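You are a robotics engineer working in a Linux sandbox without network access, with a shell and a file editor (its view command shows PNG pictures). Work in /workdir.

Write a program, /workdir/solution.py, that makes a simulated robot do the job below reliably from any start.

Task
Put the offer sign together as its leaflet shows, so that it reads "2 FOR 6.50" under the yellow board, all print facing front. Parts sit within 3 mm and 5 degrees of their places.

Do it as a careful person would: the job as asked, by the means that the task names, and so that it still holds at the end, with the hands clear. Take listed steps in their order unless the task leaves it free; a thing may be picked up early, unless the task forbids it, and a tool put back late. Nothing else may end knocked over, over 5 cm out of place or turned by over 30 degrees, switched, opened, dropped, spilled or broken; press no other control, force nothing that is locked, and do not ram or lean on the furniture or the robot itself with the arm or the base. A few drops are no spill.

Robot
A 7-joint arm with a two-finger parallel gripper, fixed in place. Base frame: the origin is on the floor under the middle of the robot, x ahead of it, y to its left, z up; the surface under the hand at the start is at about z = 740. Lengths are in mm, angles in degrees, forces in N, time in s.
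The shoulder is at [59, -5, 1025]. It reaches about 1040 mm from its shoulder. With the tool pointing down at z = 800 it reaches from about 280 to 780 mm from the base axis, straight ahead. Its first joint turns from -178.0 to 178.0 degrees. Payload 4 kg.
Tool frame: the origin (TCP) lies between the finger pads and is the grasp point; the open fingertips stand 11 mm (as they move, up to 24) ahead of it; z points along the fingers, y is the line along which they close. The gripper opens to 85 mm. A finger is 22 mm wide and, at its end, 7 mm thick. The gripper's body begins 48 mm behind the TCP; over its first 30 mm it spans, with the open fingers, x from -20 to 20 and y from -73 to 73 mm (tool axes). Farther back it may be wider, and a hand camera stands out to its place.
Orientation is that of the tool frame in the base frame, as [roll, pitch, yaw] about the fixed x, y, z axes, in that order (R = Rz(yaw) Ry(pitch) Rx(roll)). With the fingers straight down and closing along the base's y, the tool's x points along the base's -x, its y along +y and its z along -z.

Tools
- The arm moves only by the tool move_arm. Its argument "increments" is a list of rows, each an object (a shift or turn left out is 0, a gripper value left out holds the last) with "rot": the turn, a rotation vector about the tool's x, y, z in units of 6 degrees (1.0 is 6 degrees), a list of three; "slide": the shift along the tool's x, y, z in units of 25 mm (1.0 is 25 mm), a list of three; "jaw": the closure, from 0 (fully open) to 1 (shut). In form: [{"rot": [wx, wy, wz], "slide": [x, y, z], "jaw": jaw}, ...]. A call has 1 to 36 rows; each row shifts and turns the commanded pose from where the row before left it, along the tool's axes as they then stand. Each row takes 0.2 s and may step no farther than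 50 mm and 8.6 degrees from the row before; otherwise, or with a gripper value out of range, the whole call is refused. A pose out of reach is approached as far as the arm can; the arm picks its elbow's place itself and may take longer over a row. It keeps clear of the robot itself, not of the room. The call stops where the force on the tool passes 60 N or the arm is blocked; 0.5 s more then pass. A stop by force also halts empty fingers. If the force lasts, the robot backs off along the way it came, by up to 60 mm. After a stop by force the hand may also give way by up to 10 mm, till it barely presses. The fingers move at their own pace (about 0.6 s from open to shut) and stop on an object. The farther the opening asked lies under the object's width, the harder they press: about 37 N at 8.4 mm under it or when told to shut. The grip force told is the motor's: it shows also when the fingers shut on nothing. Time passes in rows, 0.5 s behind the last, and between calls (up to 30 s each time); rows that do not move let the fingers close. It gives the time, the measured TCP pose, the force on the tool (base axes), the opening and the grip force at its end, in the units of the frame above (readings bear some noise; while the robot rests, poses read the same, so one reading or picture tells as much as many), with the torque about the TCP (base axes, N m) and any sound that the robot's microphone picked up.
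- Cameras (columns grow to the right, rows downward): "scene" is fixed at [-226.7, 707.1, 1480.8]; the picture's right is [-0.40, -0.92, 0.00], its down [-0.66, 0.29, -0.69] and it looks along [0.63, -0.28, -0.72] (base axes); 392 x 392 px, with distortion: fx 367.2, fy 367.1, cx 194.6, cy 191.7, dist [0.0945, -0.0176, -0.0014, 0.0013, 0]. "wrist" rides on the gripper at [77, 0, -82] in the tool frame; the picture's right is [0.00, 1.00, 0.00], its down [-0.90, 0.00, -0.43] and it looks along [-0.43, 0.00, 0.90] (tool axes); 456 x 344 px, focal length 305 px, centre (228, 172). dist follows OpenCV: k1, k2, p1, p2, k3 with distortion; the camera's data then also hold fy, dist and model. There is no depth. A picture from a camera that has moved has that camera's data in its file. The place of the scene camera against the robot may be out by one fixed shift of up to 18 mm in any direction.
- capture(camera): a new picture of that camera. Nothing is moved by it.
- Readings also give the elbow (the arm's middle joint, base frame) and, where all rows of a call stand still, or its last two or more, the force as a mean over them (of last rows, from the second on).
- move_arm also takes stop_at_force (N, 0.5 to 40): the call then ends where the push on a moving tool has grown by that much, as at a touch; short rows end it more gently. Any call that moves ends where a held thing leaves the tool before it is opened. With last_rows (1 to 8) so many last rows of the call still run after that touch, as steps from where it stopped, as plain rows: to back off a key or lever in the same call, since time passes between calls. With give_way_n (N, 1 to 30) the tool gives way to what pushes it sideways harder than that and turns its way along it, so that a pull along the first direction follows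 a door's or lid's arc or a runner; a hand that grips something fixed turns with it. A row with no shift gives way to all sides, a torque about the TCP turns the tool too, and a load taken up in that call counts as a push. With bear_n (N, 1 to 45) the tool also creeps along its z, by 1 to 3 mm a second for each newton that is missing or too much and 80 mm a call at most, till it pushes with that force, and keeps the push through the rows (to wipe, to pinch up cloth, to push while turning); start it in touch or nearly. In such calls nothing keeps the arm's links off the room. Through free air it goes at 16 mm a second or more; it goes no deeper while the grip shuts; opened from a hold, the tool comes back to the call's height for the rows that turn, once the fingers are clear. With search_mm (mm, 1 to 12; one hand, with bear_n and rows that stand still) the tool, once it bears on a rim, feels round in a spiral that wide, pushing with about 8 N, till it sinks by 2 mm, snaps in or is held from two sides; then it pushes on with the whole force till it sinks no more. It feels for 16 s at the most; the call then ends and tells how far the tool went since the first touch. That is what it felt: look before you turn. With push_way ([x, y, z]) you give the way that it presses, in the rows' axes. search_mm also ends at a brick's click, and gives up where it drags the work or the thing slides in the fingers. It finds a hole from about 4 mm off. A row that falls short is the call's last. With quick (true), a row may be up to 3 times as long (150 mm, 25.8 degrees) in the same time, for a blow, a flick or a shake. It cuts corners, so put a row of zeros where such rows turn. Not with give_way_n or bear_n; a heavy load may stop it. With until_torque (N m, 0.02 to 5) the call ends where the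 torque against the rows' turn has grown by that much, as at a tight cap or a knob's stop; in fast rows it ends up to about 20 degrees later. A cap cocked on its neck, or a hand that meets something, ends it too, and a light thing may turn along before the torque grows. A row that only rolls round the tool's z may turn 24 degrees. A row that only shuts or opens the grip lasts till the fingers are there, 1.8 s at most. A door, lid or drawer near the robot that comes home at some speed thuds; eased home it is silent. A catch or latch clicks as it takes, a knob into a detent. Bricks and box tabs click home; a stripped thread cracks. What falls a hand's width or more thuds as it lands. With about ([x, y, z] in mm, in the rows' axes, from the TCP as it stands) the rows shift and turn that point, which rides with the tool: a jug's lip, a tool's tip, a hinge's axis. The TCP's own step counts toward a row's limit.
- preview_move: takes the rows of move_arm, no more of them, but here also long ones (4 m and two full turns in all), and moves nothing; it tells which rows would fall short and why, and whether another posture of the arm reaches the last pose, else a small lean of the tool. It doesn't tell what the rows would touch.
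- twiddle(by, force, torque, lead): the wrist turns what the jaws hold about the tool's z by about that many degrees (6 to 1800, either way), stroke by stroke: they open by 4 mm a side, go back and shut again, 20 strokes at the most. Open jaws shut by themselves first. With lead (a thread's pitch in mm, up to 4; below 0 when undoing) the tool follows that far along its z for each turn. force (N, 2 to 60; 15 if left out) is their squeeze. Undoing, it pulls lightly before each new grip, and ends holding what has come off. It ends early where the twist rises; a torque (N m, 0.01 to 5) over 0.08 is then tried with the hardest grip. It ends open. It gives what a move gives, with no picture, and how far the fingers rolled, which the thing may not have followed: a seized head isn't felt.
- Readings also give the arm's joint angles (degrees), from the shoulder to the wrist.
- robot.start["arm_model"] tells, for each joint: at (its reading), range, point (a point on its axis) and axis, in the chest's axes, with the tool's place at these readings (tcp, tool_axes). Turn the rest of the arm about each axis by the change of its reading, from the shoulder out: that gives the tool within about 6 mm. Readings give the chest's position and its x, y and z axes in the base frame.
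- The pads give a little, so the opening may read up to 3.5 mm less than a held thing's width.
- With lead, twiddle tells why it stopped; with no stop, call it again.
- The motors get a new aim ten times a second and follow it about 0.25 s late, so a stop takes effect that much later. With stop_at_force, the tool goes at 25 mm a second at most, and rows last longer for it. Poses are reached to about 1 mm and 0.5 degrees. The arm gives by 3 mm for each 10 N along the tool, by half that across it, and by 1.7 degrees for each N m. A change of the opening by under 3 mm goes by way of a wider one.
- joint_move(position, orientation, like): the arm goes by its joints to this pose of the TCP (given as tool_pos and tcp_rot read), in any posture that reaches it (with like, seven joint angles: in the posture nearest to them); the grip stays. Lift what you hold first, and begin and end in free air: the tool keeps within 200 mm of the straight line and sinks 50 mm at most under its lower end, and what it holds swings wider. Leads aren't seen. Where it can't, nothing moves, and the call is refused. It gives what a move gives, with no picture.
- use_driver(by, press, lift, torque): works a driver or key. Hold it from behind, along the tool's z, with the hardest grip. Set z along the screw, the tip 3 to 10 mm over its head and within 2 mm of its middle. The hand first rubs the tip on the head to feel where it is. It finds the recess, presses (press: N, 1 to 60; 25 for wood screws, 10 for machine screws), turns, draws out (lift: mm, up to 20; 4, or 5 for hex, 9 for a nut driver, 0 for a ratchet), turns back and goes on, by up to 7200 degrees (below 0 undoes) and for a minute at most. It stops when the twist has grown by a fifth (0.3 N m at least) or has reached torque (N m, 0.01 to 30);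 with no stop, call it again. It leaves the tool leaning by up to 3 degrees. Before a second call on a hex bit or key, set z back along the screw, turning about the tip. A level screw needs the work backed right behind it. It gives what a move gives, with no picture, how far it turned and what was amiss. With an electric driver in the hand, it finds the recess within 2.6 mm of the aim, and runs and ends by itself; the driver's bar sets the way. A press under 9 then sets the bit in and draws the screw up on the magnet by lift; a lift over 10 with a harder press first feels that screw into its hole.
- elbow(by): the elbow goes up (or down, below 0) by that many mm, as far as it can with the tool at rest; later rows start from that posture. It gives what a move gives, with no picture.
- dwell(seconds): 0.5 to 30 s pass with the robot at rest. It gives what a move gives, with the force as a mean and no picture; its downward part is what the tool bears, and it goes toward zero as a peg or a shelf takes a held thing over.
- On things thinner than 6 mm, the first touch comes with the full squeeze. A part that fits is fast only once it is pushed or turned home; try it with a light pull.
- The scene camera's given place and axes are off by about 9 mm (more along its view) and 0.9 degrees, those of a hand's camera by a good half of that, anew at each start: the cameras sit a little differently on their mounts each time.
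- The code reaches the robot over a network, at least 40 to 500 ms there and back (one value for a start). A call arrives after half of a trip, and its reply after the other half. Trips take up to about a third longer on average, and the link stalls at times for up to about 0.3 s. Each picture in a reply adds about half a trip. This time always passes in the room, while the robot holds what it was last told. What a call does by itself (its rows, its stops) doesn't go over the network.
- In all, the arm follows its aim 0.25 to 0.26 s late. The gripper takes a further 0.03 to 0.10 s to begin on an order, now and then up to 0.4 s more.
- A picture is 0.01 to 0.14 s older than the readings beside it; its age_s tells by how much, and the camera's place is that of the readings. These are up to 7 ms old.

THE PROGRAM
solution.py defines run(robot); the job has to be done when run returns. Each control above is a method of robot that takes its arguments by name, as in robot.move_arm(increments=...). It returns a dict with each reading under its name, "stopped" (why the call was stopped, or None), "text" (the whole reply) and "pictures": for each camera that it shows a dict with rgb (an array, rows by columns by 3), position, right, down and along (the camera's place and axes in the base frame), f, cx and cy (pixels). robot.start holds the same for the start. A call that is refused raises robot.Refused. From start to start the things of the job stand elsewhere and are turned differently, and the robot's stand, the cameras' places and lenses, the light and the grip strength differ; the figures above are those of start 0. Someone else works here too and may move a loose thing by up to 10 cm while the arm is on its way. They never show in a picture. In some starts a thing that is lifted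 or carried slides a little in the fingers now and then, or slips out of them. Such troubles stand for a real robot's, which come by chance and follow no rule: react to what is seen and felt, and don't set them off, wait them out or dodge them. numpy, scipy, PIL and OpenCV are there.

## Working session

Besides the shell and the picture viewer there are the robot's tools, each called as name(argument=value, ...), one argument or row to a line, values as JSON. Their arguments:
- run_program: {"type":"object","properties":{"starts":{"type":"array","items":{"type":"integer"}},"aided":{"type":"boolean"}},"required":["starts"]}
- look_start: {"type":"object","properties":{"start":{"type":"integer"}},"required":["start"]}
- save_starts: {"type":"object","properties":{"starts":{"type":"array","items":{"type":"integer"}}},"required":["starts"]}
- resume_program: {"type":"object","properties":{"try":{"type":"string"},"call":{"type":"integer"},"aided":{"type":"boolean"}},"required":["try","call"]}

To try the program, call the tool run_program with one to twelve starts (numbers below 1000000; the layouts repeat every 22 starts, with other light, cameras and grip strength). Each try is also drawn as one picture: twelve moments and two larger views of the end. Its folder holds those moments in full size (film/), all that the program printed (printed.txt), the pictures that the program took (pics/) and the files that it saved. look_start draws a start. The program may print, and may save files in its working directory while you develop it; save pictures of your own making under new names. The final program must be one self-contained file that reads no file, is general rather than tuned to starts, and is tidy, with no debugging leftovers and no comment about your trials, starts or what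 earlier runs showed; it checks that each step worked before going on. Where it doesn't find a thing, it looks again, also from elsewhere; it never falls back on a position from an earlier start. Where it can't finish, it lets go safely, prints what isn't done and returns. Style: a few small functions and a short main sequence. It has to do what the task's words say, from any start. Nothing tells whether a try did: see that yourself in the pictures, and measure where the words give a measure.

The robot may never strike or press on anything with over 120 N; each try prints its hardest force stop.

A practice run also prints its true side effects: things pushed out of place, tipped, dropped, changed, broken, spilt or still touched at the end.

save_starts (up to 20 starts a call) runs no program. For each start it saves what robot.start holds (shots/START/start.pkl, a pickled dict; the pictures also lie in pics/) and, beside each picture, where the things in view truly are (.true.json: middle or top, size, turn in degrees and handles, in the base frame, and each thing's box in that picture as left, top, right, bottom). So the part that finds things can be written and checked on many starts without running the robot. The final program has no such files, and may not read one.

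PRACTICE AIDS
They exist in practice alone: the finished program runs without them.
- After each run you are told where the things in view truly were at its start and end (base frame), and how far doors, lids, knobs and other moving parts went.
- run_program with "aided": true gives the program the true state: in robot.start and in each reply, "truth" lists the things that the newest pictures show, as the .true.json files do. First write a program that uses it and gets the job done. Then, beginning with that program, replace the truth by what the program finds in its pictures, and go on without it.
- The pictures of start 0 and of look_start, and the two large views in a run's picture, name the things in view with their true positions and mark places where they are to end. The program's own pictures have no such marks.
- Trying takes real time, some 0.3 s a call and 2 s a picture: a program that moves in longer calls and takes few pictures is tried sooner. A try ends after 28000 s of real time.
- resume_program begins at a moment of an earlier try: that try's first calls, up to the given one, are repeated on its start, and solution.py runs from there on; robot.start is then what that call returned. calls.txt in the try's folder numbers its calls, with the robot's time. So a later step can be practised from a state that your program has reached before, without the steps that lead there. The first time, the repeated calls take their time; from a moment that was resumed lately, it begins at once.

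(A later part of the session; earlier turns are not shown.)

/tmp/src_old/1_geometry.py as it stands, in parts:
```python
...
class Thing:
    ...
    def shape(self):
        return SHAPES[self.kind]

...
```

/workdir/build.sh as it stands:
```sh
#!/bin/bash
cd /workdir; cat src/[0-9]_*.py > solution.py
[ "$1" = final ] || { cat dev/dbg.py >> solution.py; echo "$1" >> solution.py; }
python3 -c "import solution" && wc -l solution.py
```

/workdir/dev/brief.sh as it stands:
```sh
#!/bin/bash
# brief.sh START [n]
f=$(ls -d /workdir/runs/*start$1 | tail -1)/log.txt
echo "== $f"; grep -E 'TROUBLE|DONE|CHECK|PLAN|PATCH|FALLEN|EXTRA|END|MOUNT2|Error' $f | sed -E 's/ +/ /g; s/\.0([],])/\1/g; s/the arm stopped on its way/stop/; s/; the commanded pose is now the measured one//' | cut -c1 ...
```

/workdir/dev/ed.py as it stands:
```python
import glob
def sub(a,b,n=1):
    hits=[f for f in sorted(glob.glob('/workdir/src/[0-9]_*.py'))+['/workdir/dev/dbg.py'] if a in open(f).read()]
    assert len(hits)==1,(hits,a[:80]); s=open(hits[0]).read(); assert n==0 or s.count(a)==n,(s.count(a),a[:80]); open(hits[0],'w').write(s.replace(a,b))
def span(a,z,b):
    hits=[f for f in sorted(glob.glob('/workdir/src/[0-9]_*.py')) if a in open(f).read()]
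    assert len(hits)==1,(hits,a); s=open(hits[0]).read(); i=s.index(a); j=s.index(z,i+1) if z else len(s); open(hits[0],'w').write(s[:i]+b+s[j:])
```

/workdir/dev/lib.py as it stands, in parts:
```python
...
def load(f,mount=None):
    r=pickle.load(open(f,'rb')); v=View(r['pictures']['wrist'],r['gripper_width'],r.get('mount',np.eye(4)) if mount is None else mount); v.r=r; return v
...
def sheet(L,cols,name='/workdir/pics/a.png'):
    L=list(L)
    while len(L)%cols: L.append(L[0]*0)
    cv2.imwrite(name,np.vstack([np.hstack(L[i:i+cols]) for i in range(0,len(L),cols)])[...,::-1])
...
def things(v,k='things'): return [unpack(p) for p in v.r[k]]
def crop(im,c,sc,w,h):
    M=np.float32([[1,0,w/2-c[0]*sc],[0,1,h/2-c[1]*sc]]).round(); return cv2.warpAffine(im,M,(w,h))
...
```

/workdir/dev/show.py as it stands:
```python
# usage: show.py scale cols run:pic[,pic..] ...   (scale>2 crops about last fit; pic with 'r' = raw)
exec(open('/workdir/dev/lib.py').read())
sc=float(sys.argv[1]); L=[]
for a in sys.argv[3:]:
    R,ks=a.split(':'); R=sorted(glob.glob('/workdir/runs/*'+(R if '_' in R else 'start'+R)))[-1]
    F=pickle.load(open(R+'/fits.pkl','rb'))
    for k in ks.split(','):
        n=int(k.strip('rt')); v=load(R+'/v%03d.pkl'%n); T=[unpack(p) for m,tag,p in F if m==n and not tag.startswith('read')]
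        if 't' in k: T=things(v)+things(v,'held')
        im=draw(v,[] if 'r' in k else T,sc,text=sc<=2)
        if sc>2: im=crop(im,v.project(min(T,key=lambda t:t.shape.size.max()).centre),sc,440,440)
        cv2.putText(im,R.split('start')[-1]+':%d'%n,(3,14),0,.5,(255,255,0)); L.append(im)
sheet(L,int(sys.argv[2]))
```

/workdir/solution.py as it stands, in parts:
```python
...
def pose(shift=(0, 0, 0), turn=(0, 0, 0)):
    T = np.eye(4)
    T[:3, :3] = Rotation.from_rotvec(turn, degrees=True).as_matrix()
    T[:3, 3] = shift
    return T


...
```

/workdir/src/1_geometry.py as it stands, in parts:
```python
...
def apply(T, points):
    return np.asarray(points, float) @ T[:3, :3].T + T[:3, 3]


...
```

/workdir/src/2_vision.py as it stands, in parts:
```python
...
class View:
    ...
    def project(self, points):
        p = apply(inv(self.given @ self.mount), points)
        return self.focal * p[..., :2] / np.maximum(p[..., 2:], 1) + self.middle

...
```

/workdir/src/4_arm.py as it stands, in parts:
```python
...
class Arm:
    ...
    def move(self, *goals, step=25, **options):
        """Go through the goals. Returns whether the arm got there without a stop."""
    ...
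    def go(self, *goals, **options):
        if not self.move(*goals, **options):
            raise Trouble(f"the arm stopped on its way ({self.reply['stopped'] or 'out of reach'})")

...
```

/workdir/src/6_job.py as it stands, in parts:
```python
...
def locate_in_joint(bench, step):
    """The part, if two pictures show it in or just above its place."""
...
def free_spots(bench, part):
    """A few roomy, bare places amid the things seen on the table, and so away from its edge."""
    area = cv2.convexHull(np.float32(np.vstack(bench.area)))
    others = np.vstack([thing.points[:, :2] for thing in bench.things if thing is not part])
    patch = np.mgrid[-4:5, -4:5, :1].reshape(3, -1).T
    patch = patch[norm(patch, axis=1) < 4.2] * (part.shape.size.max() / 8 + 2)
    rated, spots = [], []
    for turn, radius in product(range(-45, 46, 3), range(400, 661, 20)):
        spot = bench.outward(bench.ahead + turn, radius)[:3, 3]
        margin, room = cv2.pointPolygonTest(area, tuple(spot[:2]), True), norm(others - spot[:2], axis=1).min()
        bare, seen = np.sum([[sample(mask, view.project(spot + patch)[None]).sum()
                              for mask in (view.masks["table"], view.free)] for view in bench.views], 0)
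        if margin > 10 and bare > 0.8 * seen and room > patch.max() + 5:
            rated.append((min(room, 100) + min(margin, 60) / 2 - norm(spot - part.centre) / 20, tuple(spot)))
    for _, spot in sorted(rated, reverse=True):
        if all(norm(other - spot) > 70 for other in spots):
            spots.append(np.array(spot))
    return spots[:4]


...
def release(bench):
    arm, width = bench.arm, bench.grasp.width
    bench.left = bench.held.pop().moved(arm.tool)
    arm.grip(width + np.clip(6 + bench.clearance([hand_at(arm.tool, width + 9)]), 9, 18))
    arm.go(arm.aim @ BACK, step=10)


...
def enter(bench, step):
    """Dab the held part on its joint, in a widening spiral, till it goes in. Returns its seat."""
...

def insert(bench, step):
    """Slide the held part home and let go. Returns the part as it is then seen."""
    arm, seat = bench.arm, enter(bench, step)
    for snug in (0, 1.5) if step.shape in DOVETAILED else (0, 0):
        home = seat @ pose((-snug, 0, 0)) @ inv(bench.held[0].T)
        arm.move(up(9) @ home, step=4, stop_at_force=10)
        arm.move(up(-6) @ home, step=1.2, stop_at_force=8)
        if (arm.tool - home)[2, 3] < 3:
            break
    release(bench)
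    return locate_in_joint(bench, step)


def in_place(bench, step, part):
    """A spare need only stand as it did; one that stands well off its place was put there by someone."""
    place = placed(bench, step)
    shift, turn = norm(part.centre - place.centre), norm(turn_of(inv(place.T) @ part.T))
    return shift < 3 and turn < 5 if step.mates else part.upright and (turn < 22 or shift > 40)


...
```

```bash
cd /workdir; dev/brief.sh 230 22 | tail -10; python3 dev/show.py 4 4 021_start230:58,58r,59r,60,60r,61t 2>&1 | tail -1;  python3 dev/show.py 2 2 021_start230:58r,59r,60,61r; grep -E 'not where it was' runs/01[2-9]*/log.txt runs/021*/log.txt | awk -F: '!s[$1]++' | cut -c1-120
```

```text
DONE 5
 PLAN 0 [278.3 656.6 740. ] [ -0. -0. -155.8] w22 c1.6 -> insert joint 0
 CHECK 0 0.61 [ 0.6 0.2 -0.2] [ 1.2 -0.7 0.2]
DONE 0
 PLAN end piece [246.8 775.7 740. ] [ -0. -0. -176.] w33 c2.1 -> set_aside [199.7 367.1 740. ] [ -0. -0. -150.]
 PLAN end piece [197.4 365.6 740. ] [ -0. -0. -150.5] w22 c1.0 -> insert joint 0
TROUBLE stop (out of reach) call 246
TROUBLE the arm cannot get clear of the table call 247
TROUBLE stop (out of reach) call 277
TROUBLE the arm cannot get clear of the table call 278
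runs/012_start132/log.txt:TROUBLE the end piece is not where it was call 158
runs/012_start141/log.txt:TROUBLE a end piece is not where it was call 170
runs/013_start154/log.txt:TROUBLE a block is not where it was call 60
runs/015_start181/log.txt:TROUBLE a block is not where it was call 191
runs/015_start182/log.txt:TROUBLE the block is not where it was call 183
runs/015_start184/log.txt:TROUBLE the foot is not where it was call 87
runs/015_start193/log.txt:TROUBLE the foot is not where it was call 228
runs/018_start205/log.txt:TROUBLE the foot is not where it was call 244
runs/019_start210/log.txt:TROUBLE the foot is not where it was call 663
runs/021_start228/log.txt:TROUBLE the foot is not where it was call 71
```

View /workdir/pics/a.png

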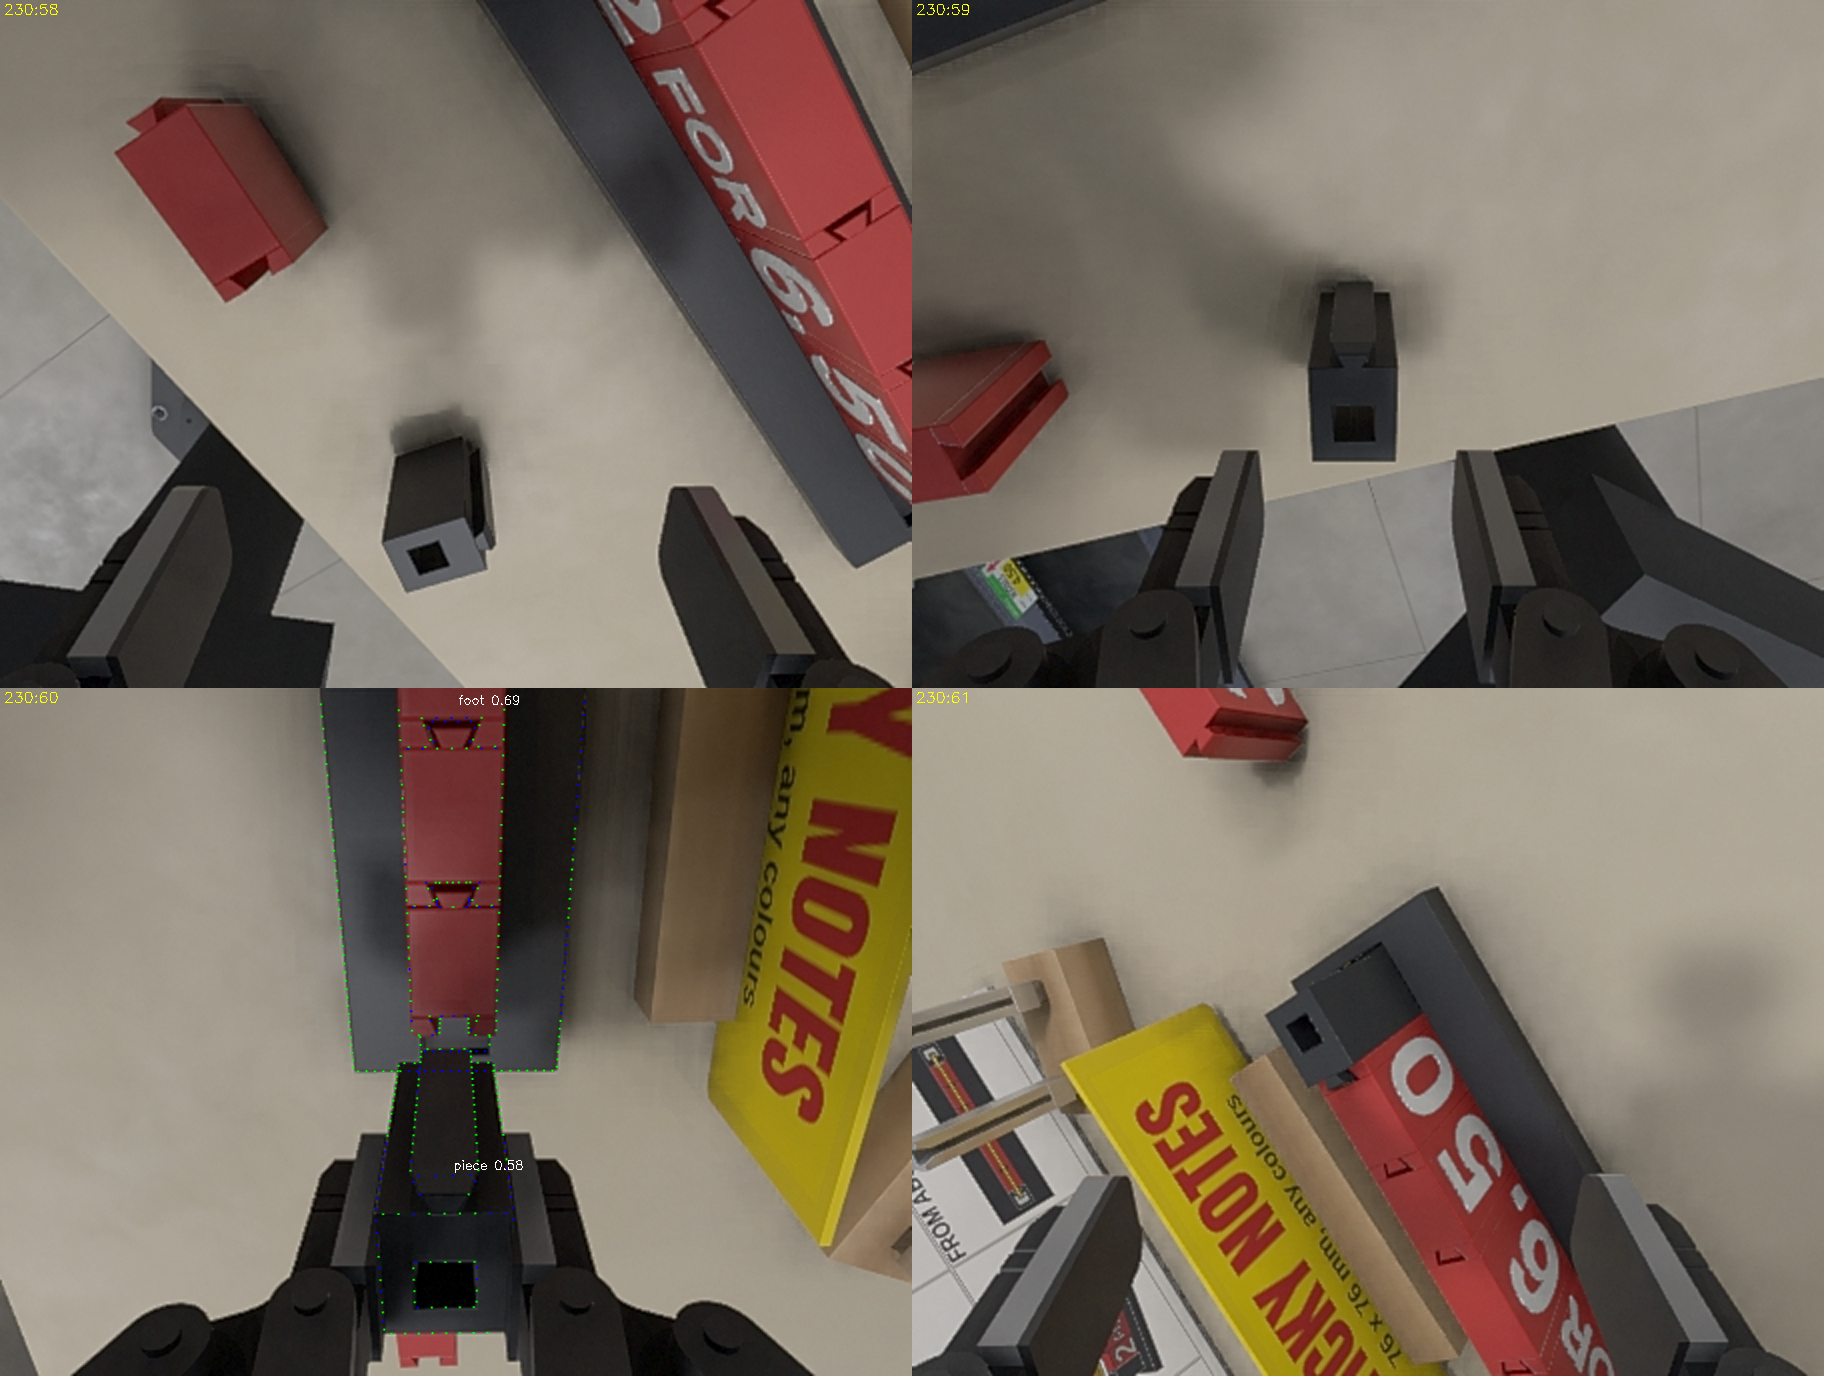

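```bash
cd /workdir; cat > dev/t12.py <<'EOF'
exec(open('/workdir/dev/lib.py').read())
L=[]
for R,ns in (('021_start230',(10,11,12,13,53,54,60,61)),):
  for n in ns:
    v=load(f'/workdir/runs/{R}/v{n:03d}.pkl'); v.mount=load(f'/workdir/runs/{R}/v060.pkl').mount
    f=[t for t in things(load(f'/workdir/runs/{R}/v060.pkl')) if t.shape.name=='foot'][0]
    im=cv2.resize(np.clip(v.r['pictures']['wrist']['rgb']*2.6,0,255).astype('uint8'),None,fx=6,fy=6,interpolation=cv2.INTER_CUBIC)
    for p in [(131,12,17),(131,-12,17),(100,12,17),(100,-12,17)]:
        cv2.circle(im,tuple(np.int32((v.project(apply(f.T,p))+.5)*6).tolist()),2,(0,255,0),-1)
    L.append(crop(im,v.project(apply(f.T,(118,0,15))),6,440,440))
sheet(L,4)
EOF
python3 dev/t12.py; for f in runs/01[4-9]*/log.txt runs/021*/log.txt; do awk -v f=$f '/^STEP/{s=$2} /stop_at_force.: 8/{n++} /SEAT/{if(n>1)print f,s,n,$0; n=0}' $f; done | cut -c1-120
```

```text
runs/014_start180/log.txt  2   SEAT [0.1 0.5 0.8] [ 0.  -0.1  0.2]
runs/015_start182/log.txt end 3   SEAT [0.4 0.5 4.5] [-0.  -0.4  0.2]
runs/015_start182/log.txt end 3   SEAT [-0.1 -0.   4.6] [-0.  -0.1  0.3]
runs/015_start182/log.txt end 3   SEAT [-0.3 -0.   4.7] [-0.2 -0.1  0.2]
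runs/015_start182/log.txt end 3   SEAT [-0.2 -0.1  5. ] [-0.  -0.2 -0. ]
runs/015_start182/log.txt end 3   SEAT [-0.2 -0.3  5.4] [ 0.1 -0.4  0.2]
runs/015_start182/log.txt end 3   SEAT [-0.7 -0.2  5.3] [-0.  -0.3  0.2]
runs/015_start182/log.txt end 3   SEAT [-0.5  0.5  5.6] [ 0.2 -0.3  0.2]
runs/015_start182/log.txt end 3   SEAT [-0.1 -0.3  4.8] [ 0.2 -0.1 -0.1]
runs/015_start182/log.txt end 3   SEAT [-0.1 -0.5  4.7] [-0.4 -0.3  0.1]
runs/015_start182/log.txt end 3   SEAT [ 2.5 -0.1  5.3] [-0.2 -0.4  0.2]
runs/015_start182/log.txt end 3   SEAT [-0.6 -0.3  4.1] [-0.  -0.1 -0. ]
runs/015_start182/log.txt end 3   SEAT [-0.3  0.3  5. ] [-0.1 -0.2  0.2]
runs/015_start182/log.txt end 3   SEAT [-0.4  0.1  5.1] [-0.2 -0.1 -0. ]
runs/015_start182/log.txt end 3   SEAT [-0.4  0.6  5. ] [-0.  -0.5  0.1]
runs/015_start182/log.txt end 3   SEAT [-0.9 -0.1  5.4] [-0.2 -0.4  0.3]
runs/015_start182/log.txt end 3   SEAT [ 0.  -0.2  4.8] [-0.3 -0.4 -0.2]
runs/015_start182/log.txt end 3   SEAT [-1.1  0.4  4.8] [-0.3 -0.2 -0. ]
runs/015_start182/log.txt end 3   SEAT [-0.6  0.5  5.1] [-0.3 -0.6  0.2]
runs/015_start182/log.txt end 3   SEAT [-0.4 -0.2  4.4] [-0.2 -0.4  0. ]
runs/015_start182/log.txt end 3   SEAT [-0.6 -0.2  5.3] [-0.  -0.1 -0.2]
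runs/015_start182/log.txt end 3   SEAT [-0.6  0.1  4.3] [-0.2 -0.2  0. ]
runs/015_start182/log.txt end 3   SEAT [-0.1 -0.3  5. ] [-0.1 -0.3  0.1]
runs/015_start182/log.txt end 3   SEAT [-0.4  0.6  4.6] [ 0.1 -0.1  0. ]
runs/015_start182/log.txt end 3   SEAT [-0.6  0.4  4.8] [-0.3 -0.2  0.1]
runs/019_start210/log.txt end 2   SEAT [-0.6 -0.1  0.5] [-0.1 -0.1 -0. ]
runs/019_start210/log.txt board 2   SEAT [ 0.1  2.2 19.9] [ 0.4 -0.5  0.2]
runs/021_start226/log.txt end 2   SEAT [-2.   0.4  0.7] [-0.  -0.2 -0.1]
runs/021_start228/log.txt board 2   SEAT [-0.9  0.1  3. ] [0.3 0.1 0. ]
runs/021_start229/log.txt 2 2   SEAT [0.8 0.2 5.4] [ 0.1 -0.1  0.1]
runs/021_start230/log.txt end 2   SEAT [-0.6 -0.2  5. ] [-0.1  0.   0.2]
```

View /workdir/pics/a.png

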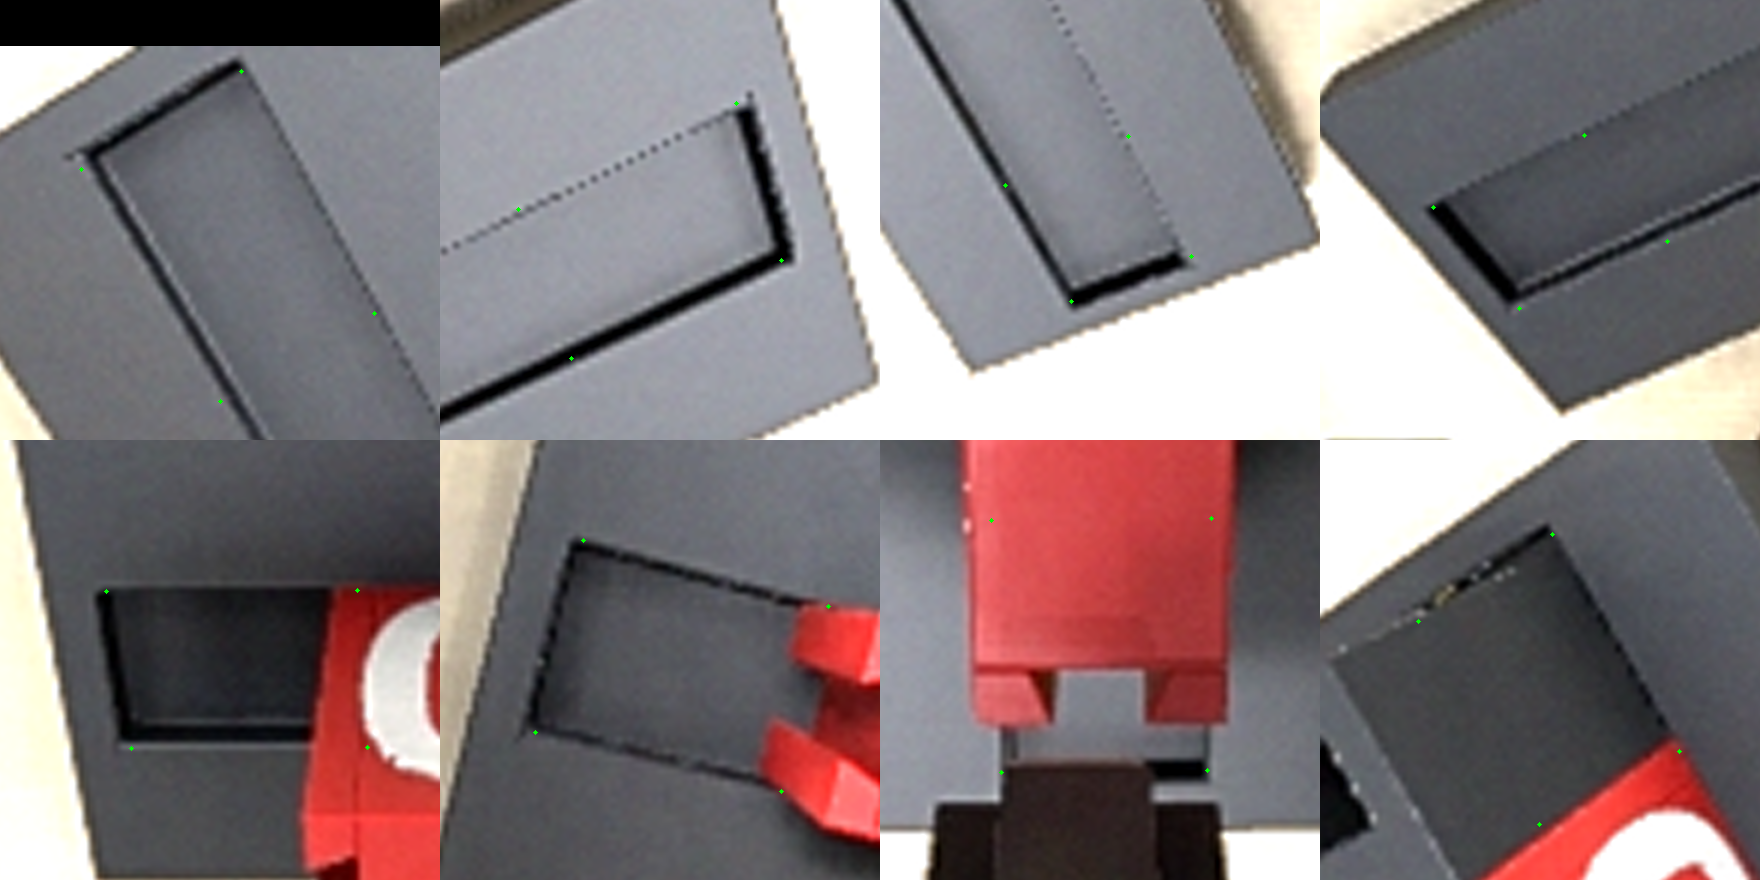

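```bash
cd /workdir; cat src/[0-9]_*.py > solution.py; cat >> solution.py <<'EOF'
def run(robot):
    def tool(r): return pose(r['tool_pos'],Rotation.from_euler('xyz',r['tcp_rot'],degrees=True).as_rotvec(degrees=True))
    T=tool(robot.start)
    def mv(d,n=1):
        r=robot.move_arm(increments=[{'slide':list(np.array(d)/25/n)}]*n+[{},{}])
        print(d,(inv(T)@tool(r))[:3,3].round(1),(np.array(r['mean force'])@T[:3,:3]).round(1))
    mv((0,0,1.5),2)
    for y in [.5]*3+[-.5]*6+[.5]*3: mv((0,y,0))
    mv((0,0,3.5),3)
EOF
```

```text
(no output)
```

resume_program(
  try="021_start230",
  call=238,
)

```text
start 230: the program ran to its end; ended at 595 s after 14 calls; force stops 0; side effects: sign end is still touched; picture: runs/023_start230/film.png
truly, at the start (base frame, mm): sign foot middle [286.0, 481.0, 771.0], turned -43.0 degrees; figure two block middle [371.0, 244.0, 765.0], turned 164.0 degrees; word block middle [153.0, 662.0, 765.0], turned -130.0 degrees; figure six block middle [489.0, 232.0, 765.0], turned 79.0 degrees; figure five block middle [156.0, 396.0, 765.0], turned -39.0 degrees; figure zero block middle [281.0, 659.0, 765.0], turned -156.0 degrees; end piece middle [249.0, 777.0, 765.0], turned -176.0 degrees; grooved post middle [532.0, 515.0, 798.0], turned -153.0 degrees; grooved post middle [556.0, 469.0, 798.0], turned -153.0 degrees; offer board middle [376.0, 524.0, 785.0], turned -40.0 degrees; pen carton middle [523.0, 134.0, 749.0], turned 44.0 degrees; figure three block middle [447.0, 316.0, 765.0], turned -40.0 degrees; brown mailer left inner wall middle [618.0, 82.0, 741.0], turned to 0.0 degrees (shut 90.0, open 0.0); index tab carton middle [636.0, 240.0, 749.0], turned 49.0 degrees; brown mailer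 left wall top middle [642.0, 59.0, 741.0], turned to 0.0 degrees (shut 90.0, open 0.0); brown mailer left front ear middle [614.0, -31.0, 741.0], turned to -0.0 degrees (shut 90.0, open 0.0)
truly, at the end (base frame, mm): sign foot middle [286.0, 481.0, 771.0], turned -43.0 degrees; figure two block middle [221.0, 541.0, 777.0], turned -43.0 degrees; word block middle [255.0, 509.0, 777.0], turned -43.0 degrees; figure six block middle [292.0, 475.0, 777.0], turned -43.0 degrees; figure five block middle [321.0, 449.0, 777.0], turned -43.0 degrees; figure zero block middle [346.0, 425.0, 777.0], turned -43.0 degrees; end piece middle [369.0, 404.0, 777.0], turned -43.0 degrees; grooved post middle [532.0, 515.0, 798.0], turned -153.0 degrees; grooved post middle [556.0, 469.0, 798.0], turned -153.0 degrees; offer board middle [376.0, 524.0, 785.0], turned -40.0 degrees; figure three block middle [447.0, 316.0, 765.0], turned -40.0 degrees; card holder middle [375.0, 523.0, 751.0], turned -40.0 degrees; post holder middle [544.0, 492.0, 755.0], turned -63.0 degrees; figure eight block middle [122.0, 465.0, 765.0], turned -50.0 degrees; pen carton middle [523.0, 134.0, 749.0], turned 44.0 degrees; index tab carton middle [636.0, 240.0, 749.0], turned 49.0 degrees
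truly, parts that move: brown mailer left inner wall turns from 90 (shut) to 0 (open) degrees: 0 at the start, 0 to 0 on the way, 0 at the end; brown mailer left wall top turns from 90 (shut) to 0 (open) degrees: 0 at the start, 0 to 0 on the way, 0 at the end; brown mailer left front ear turns from 90 (shut) to 0 (open) degrees: -0 at the start, -0 to -0 on the way, -0 at the end; brown mailer front wall turns from 90 (shut) to 0 (open) degrees: 0 at the start, 0 to 0 on the way, 0 at the end; brown mailer left outer wall turns from 90 (shut) to 0 (open) degrees: -0 at the start, -0 to -0 on the way, -0 at the end; brown mailer left back ear turns from 90 (shut) to 0 (open) degrees: 0 at the start, 0 to 0 on the way, 0 at the end
(0, 0, 1.5) [-0.1  0.2  0. ] [-0.  -0.5 -2.4]
(0, 0.5, 0) [-0.1  0.2  0. ] [-0.2 -0.5 -2.8]
(0, 0.5, 0) [-0.7  0.8  1.5] [-0.2  0.  -0.2]
(0, 0.5, 0) [-0.3  1.2  1.6] [-0.  -0.9  0.1]
(0, -0.5, 0) [-0.3  1.2  1.6] [-0.4 -1.3  0.5]
(0, -0.5, 0) [-0.3  1.2  1.6] [ 0.1 -1.2  0.4]
(0, -0.5, 0) [-0.3  1.2  1.6] [-0.1 -0.8  0.1]
(0, -0.5, 0) [-0.1  0.6  1.7] [-0.2  1.   0.2]
(0, -0.5, 0) [-0.   0.6  1.8] [-0.7  2.2  0.1]
(0, -0.5, 0) [0.1 0.3 1.7] [-0.5  3.3  0.5]
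(0, 0.5, 0) [0.1 0.3 1.6] [-0.6  3.4  0.2]
(0, 0.5, 0) [0.1 0.3 1.6] [0.5 2.8 0.7]
(0, 0.5, 0) [0.2 0.5 1.7] [-0.4  1.3  0.4]
(0, 0, 3.5) [-0.5  0.3  4.6] [ 0.7  2.2 -0.3]
```

```bash
cd /workdir; cat > /tmp/e6.py <<'EOF'
exec(open('dev/ed.py').read())
span('def insert(bench, step):','def in_place(','''def insert(bench, step):
    """Slide the held part home, wiggling it if it catches, and let go. Returns the part as it is then seen."""
    def at(*offset):
        return seat @ pose(offset) @ inv(bench.held[0].T)

    arm, seat = bench.arm, enter(bench, step)
    arm.move(at(0, 0, 9), step=4, stop_at_force=10)
    arm.move(at(0, 0, -6), step=1.2, stop_at_force=8)
    for width in (2, 3):
        short = (arm.tool - at(0, 0, 0))[2, 3]
        if short > 2.5:
            wiggle = [at(x * width, y * width, short - 2.5) for x, y in ((0, 0), (-0.3, 1), (-0.6, -1), (0, 0))]
            arm.move(*wiggle, at(0, 0, -6), step=0.8, stop_at_force=12)
    release(bench)
    return locate_in_joint(bench, step)


''')
sub("if margin > 10 and","if margin > 25 and")
EOF
python3 /tmp/e6.py; ./build.sh; grep -n ahead dev/plan.py; (timeout 560 python3 dev/drops.py 40 1 > /tmp/d1.txt 2>&1 &  timeout 560 python3 dev/drops.py 40 2 > /tmp/d2.txt 2>&1; wait); cat /tmp/d1.txt /tmp/d2.txt; cat dev/plan.py | tail -25
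```

```text
1460 solution.py
    b=Bench(R); T={}
    for f in glob.glob(f'/workdir/shots/{i}/pics/*.true.json'):
        d=json.load(open(f))
        for t in (d if isinstance(d,list) else d['things']): T[t['name'],tuple(t['centre'])]=t
    for (n,c),t in T.items():
        tx=N.get(n.split()[1]) if n.startswith('figure') else 'FOR' if n=='word block' else None
        sh=SHAPE_OF[tx] if tx else {'sign foot':FOOT,'end piece':END,'grooved post':POST,'offer board':BOARD}.get(n)
        if sh: b.things.append(Thing(sh,pose(c,(0,0,t['yaw']))@pose(-sh.centre),1,tx))
    P=b.all(POST); b.things.append(on_table(RACK,(P[0].centre+P[-1].centre)/2,spin(bearing(P[0].T[:,0])+90)))
    b.things.append(Thing(STAND,b.the(BOARD).T@up(-6)))
    three=[t for t in b.things if t.text=='3']
    if three: b.things.append(on_table(LEAFLET,three[0].centre+(90,425,0) if i!=16 else np.array([494,-713]),spin(-45 if i!=16 else -133)))
    return b
if __name__=='__main__':
  for i in range(22):
    b=bench_of(i); out=[]
    for k,st in enumerate(leaflet_steps()):
        c=[t for t in b.all(st.shape) if t.text in (None,st.name)]
        if not c: out.append(st.name+':?'); continue
        part=c[0]; goal=Thing(st.shape,b.the(FOOT).T@st.place)
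        G=[g for g in grasps(part) if allowed(b,part,part.T,g)]
        ok=[g for g in G if (part.shape in (POST,BOARD) or g.T[0,0]+g.T[2,2]<-1.99) and allowed(b,part,goal.T,g,st.depth+HOVER)]
        s='%.0f'%np.degrees(np.arccos(min(1,-ok[0].T[2,2]))) if ok else 'R%d'%len(G)+('' if allowed(b,part,goal.T,next(grasps(goal)),st.depth+HOVER) else '!GOAL')
        out.append(st.name[:5]+':'+s); b.things.remove(part)
    print(i,*out)
```

```bash
cd /workdir; sed -i 's/^    return b$/    b.ahead=bearing(b.the(FOOT).centre-b.arm.shoulder)\n    return b/' dev/plan.py; cp -r src bak/src_024; (nohup python3 dev/drops.py 44 1 > /tmp/d1.txt 2>&1 &) ; (nohup python3 dev/drops.py 44 2 > /tmp/d2.txt 2>&1 &)
```

```text
(no output)
```

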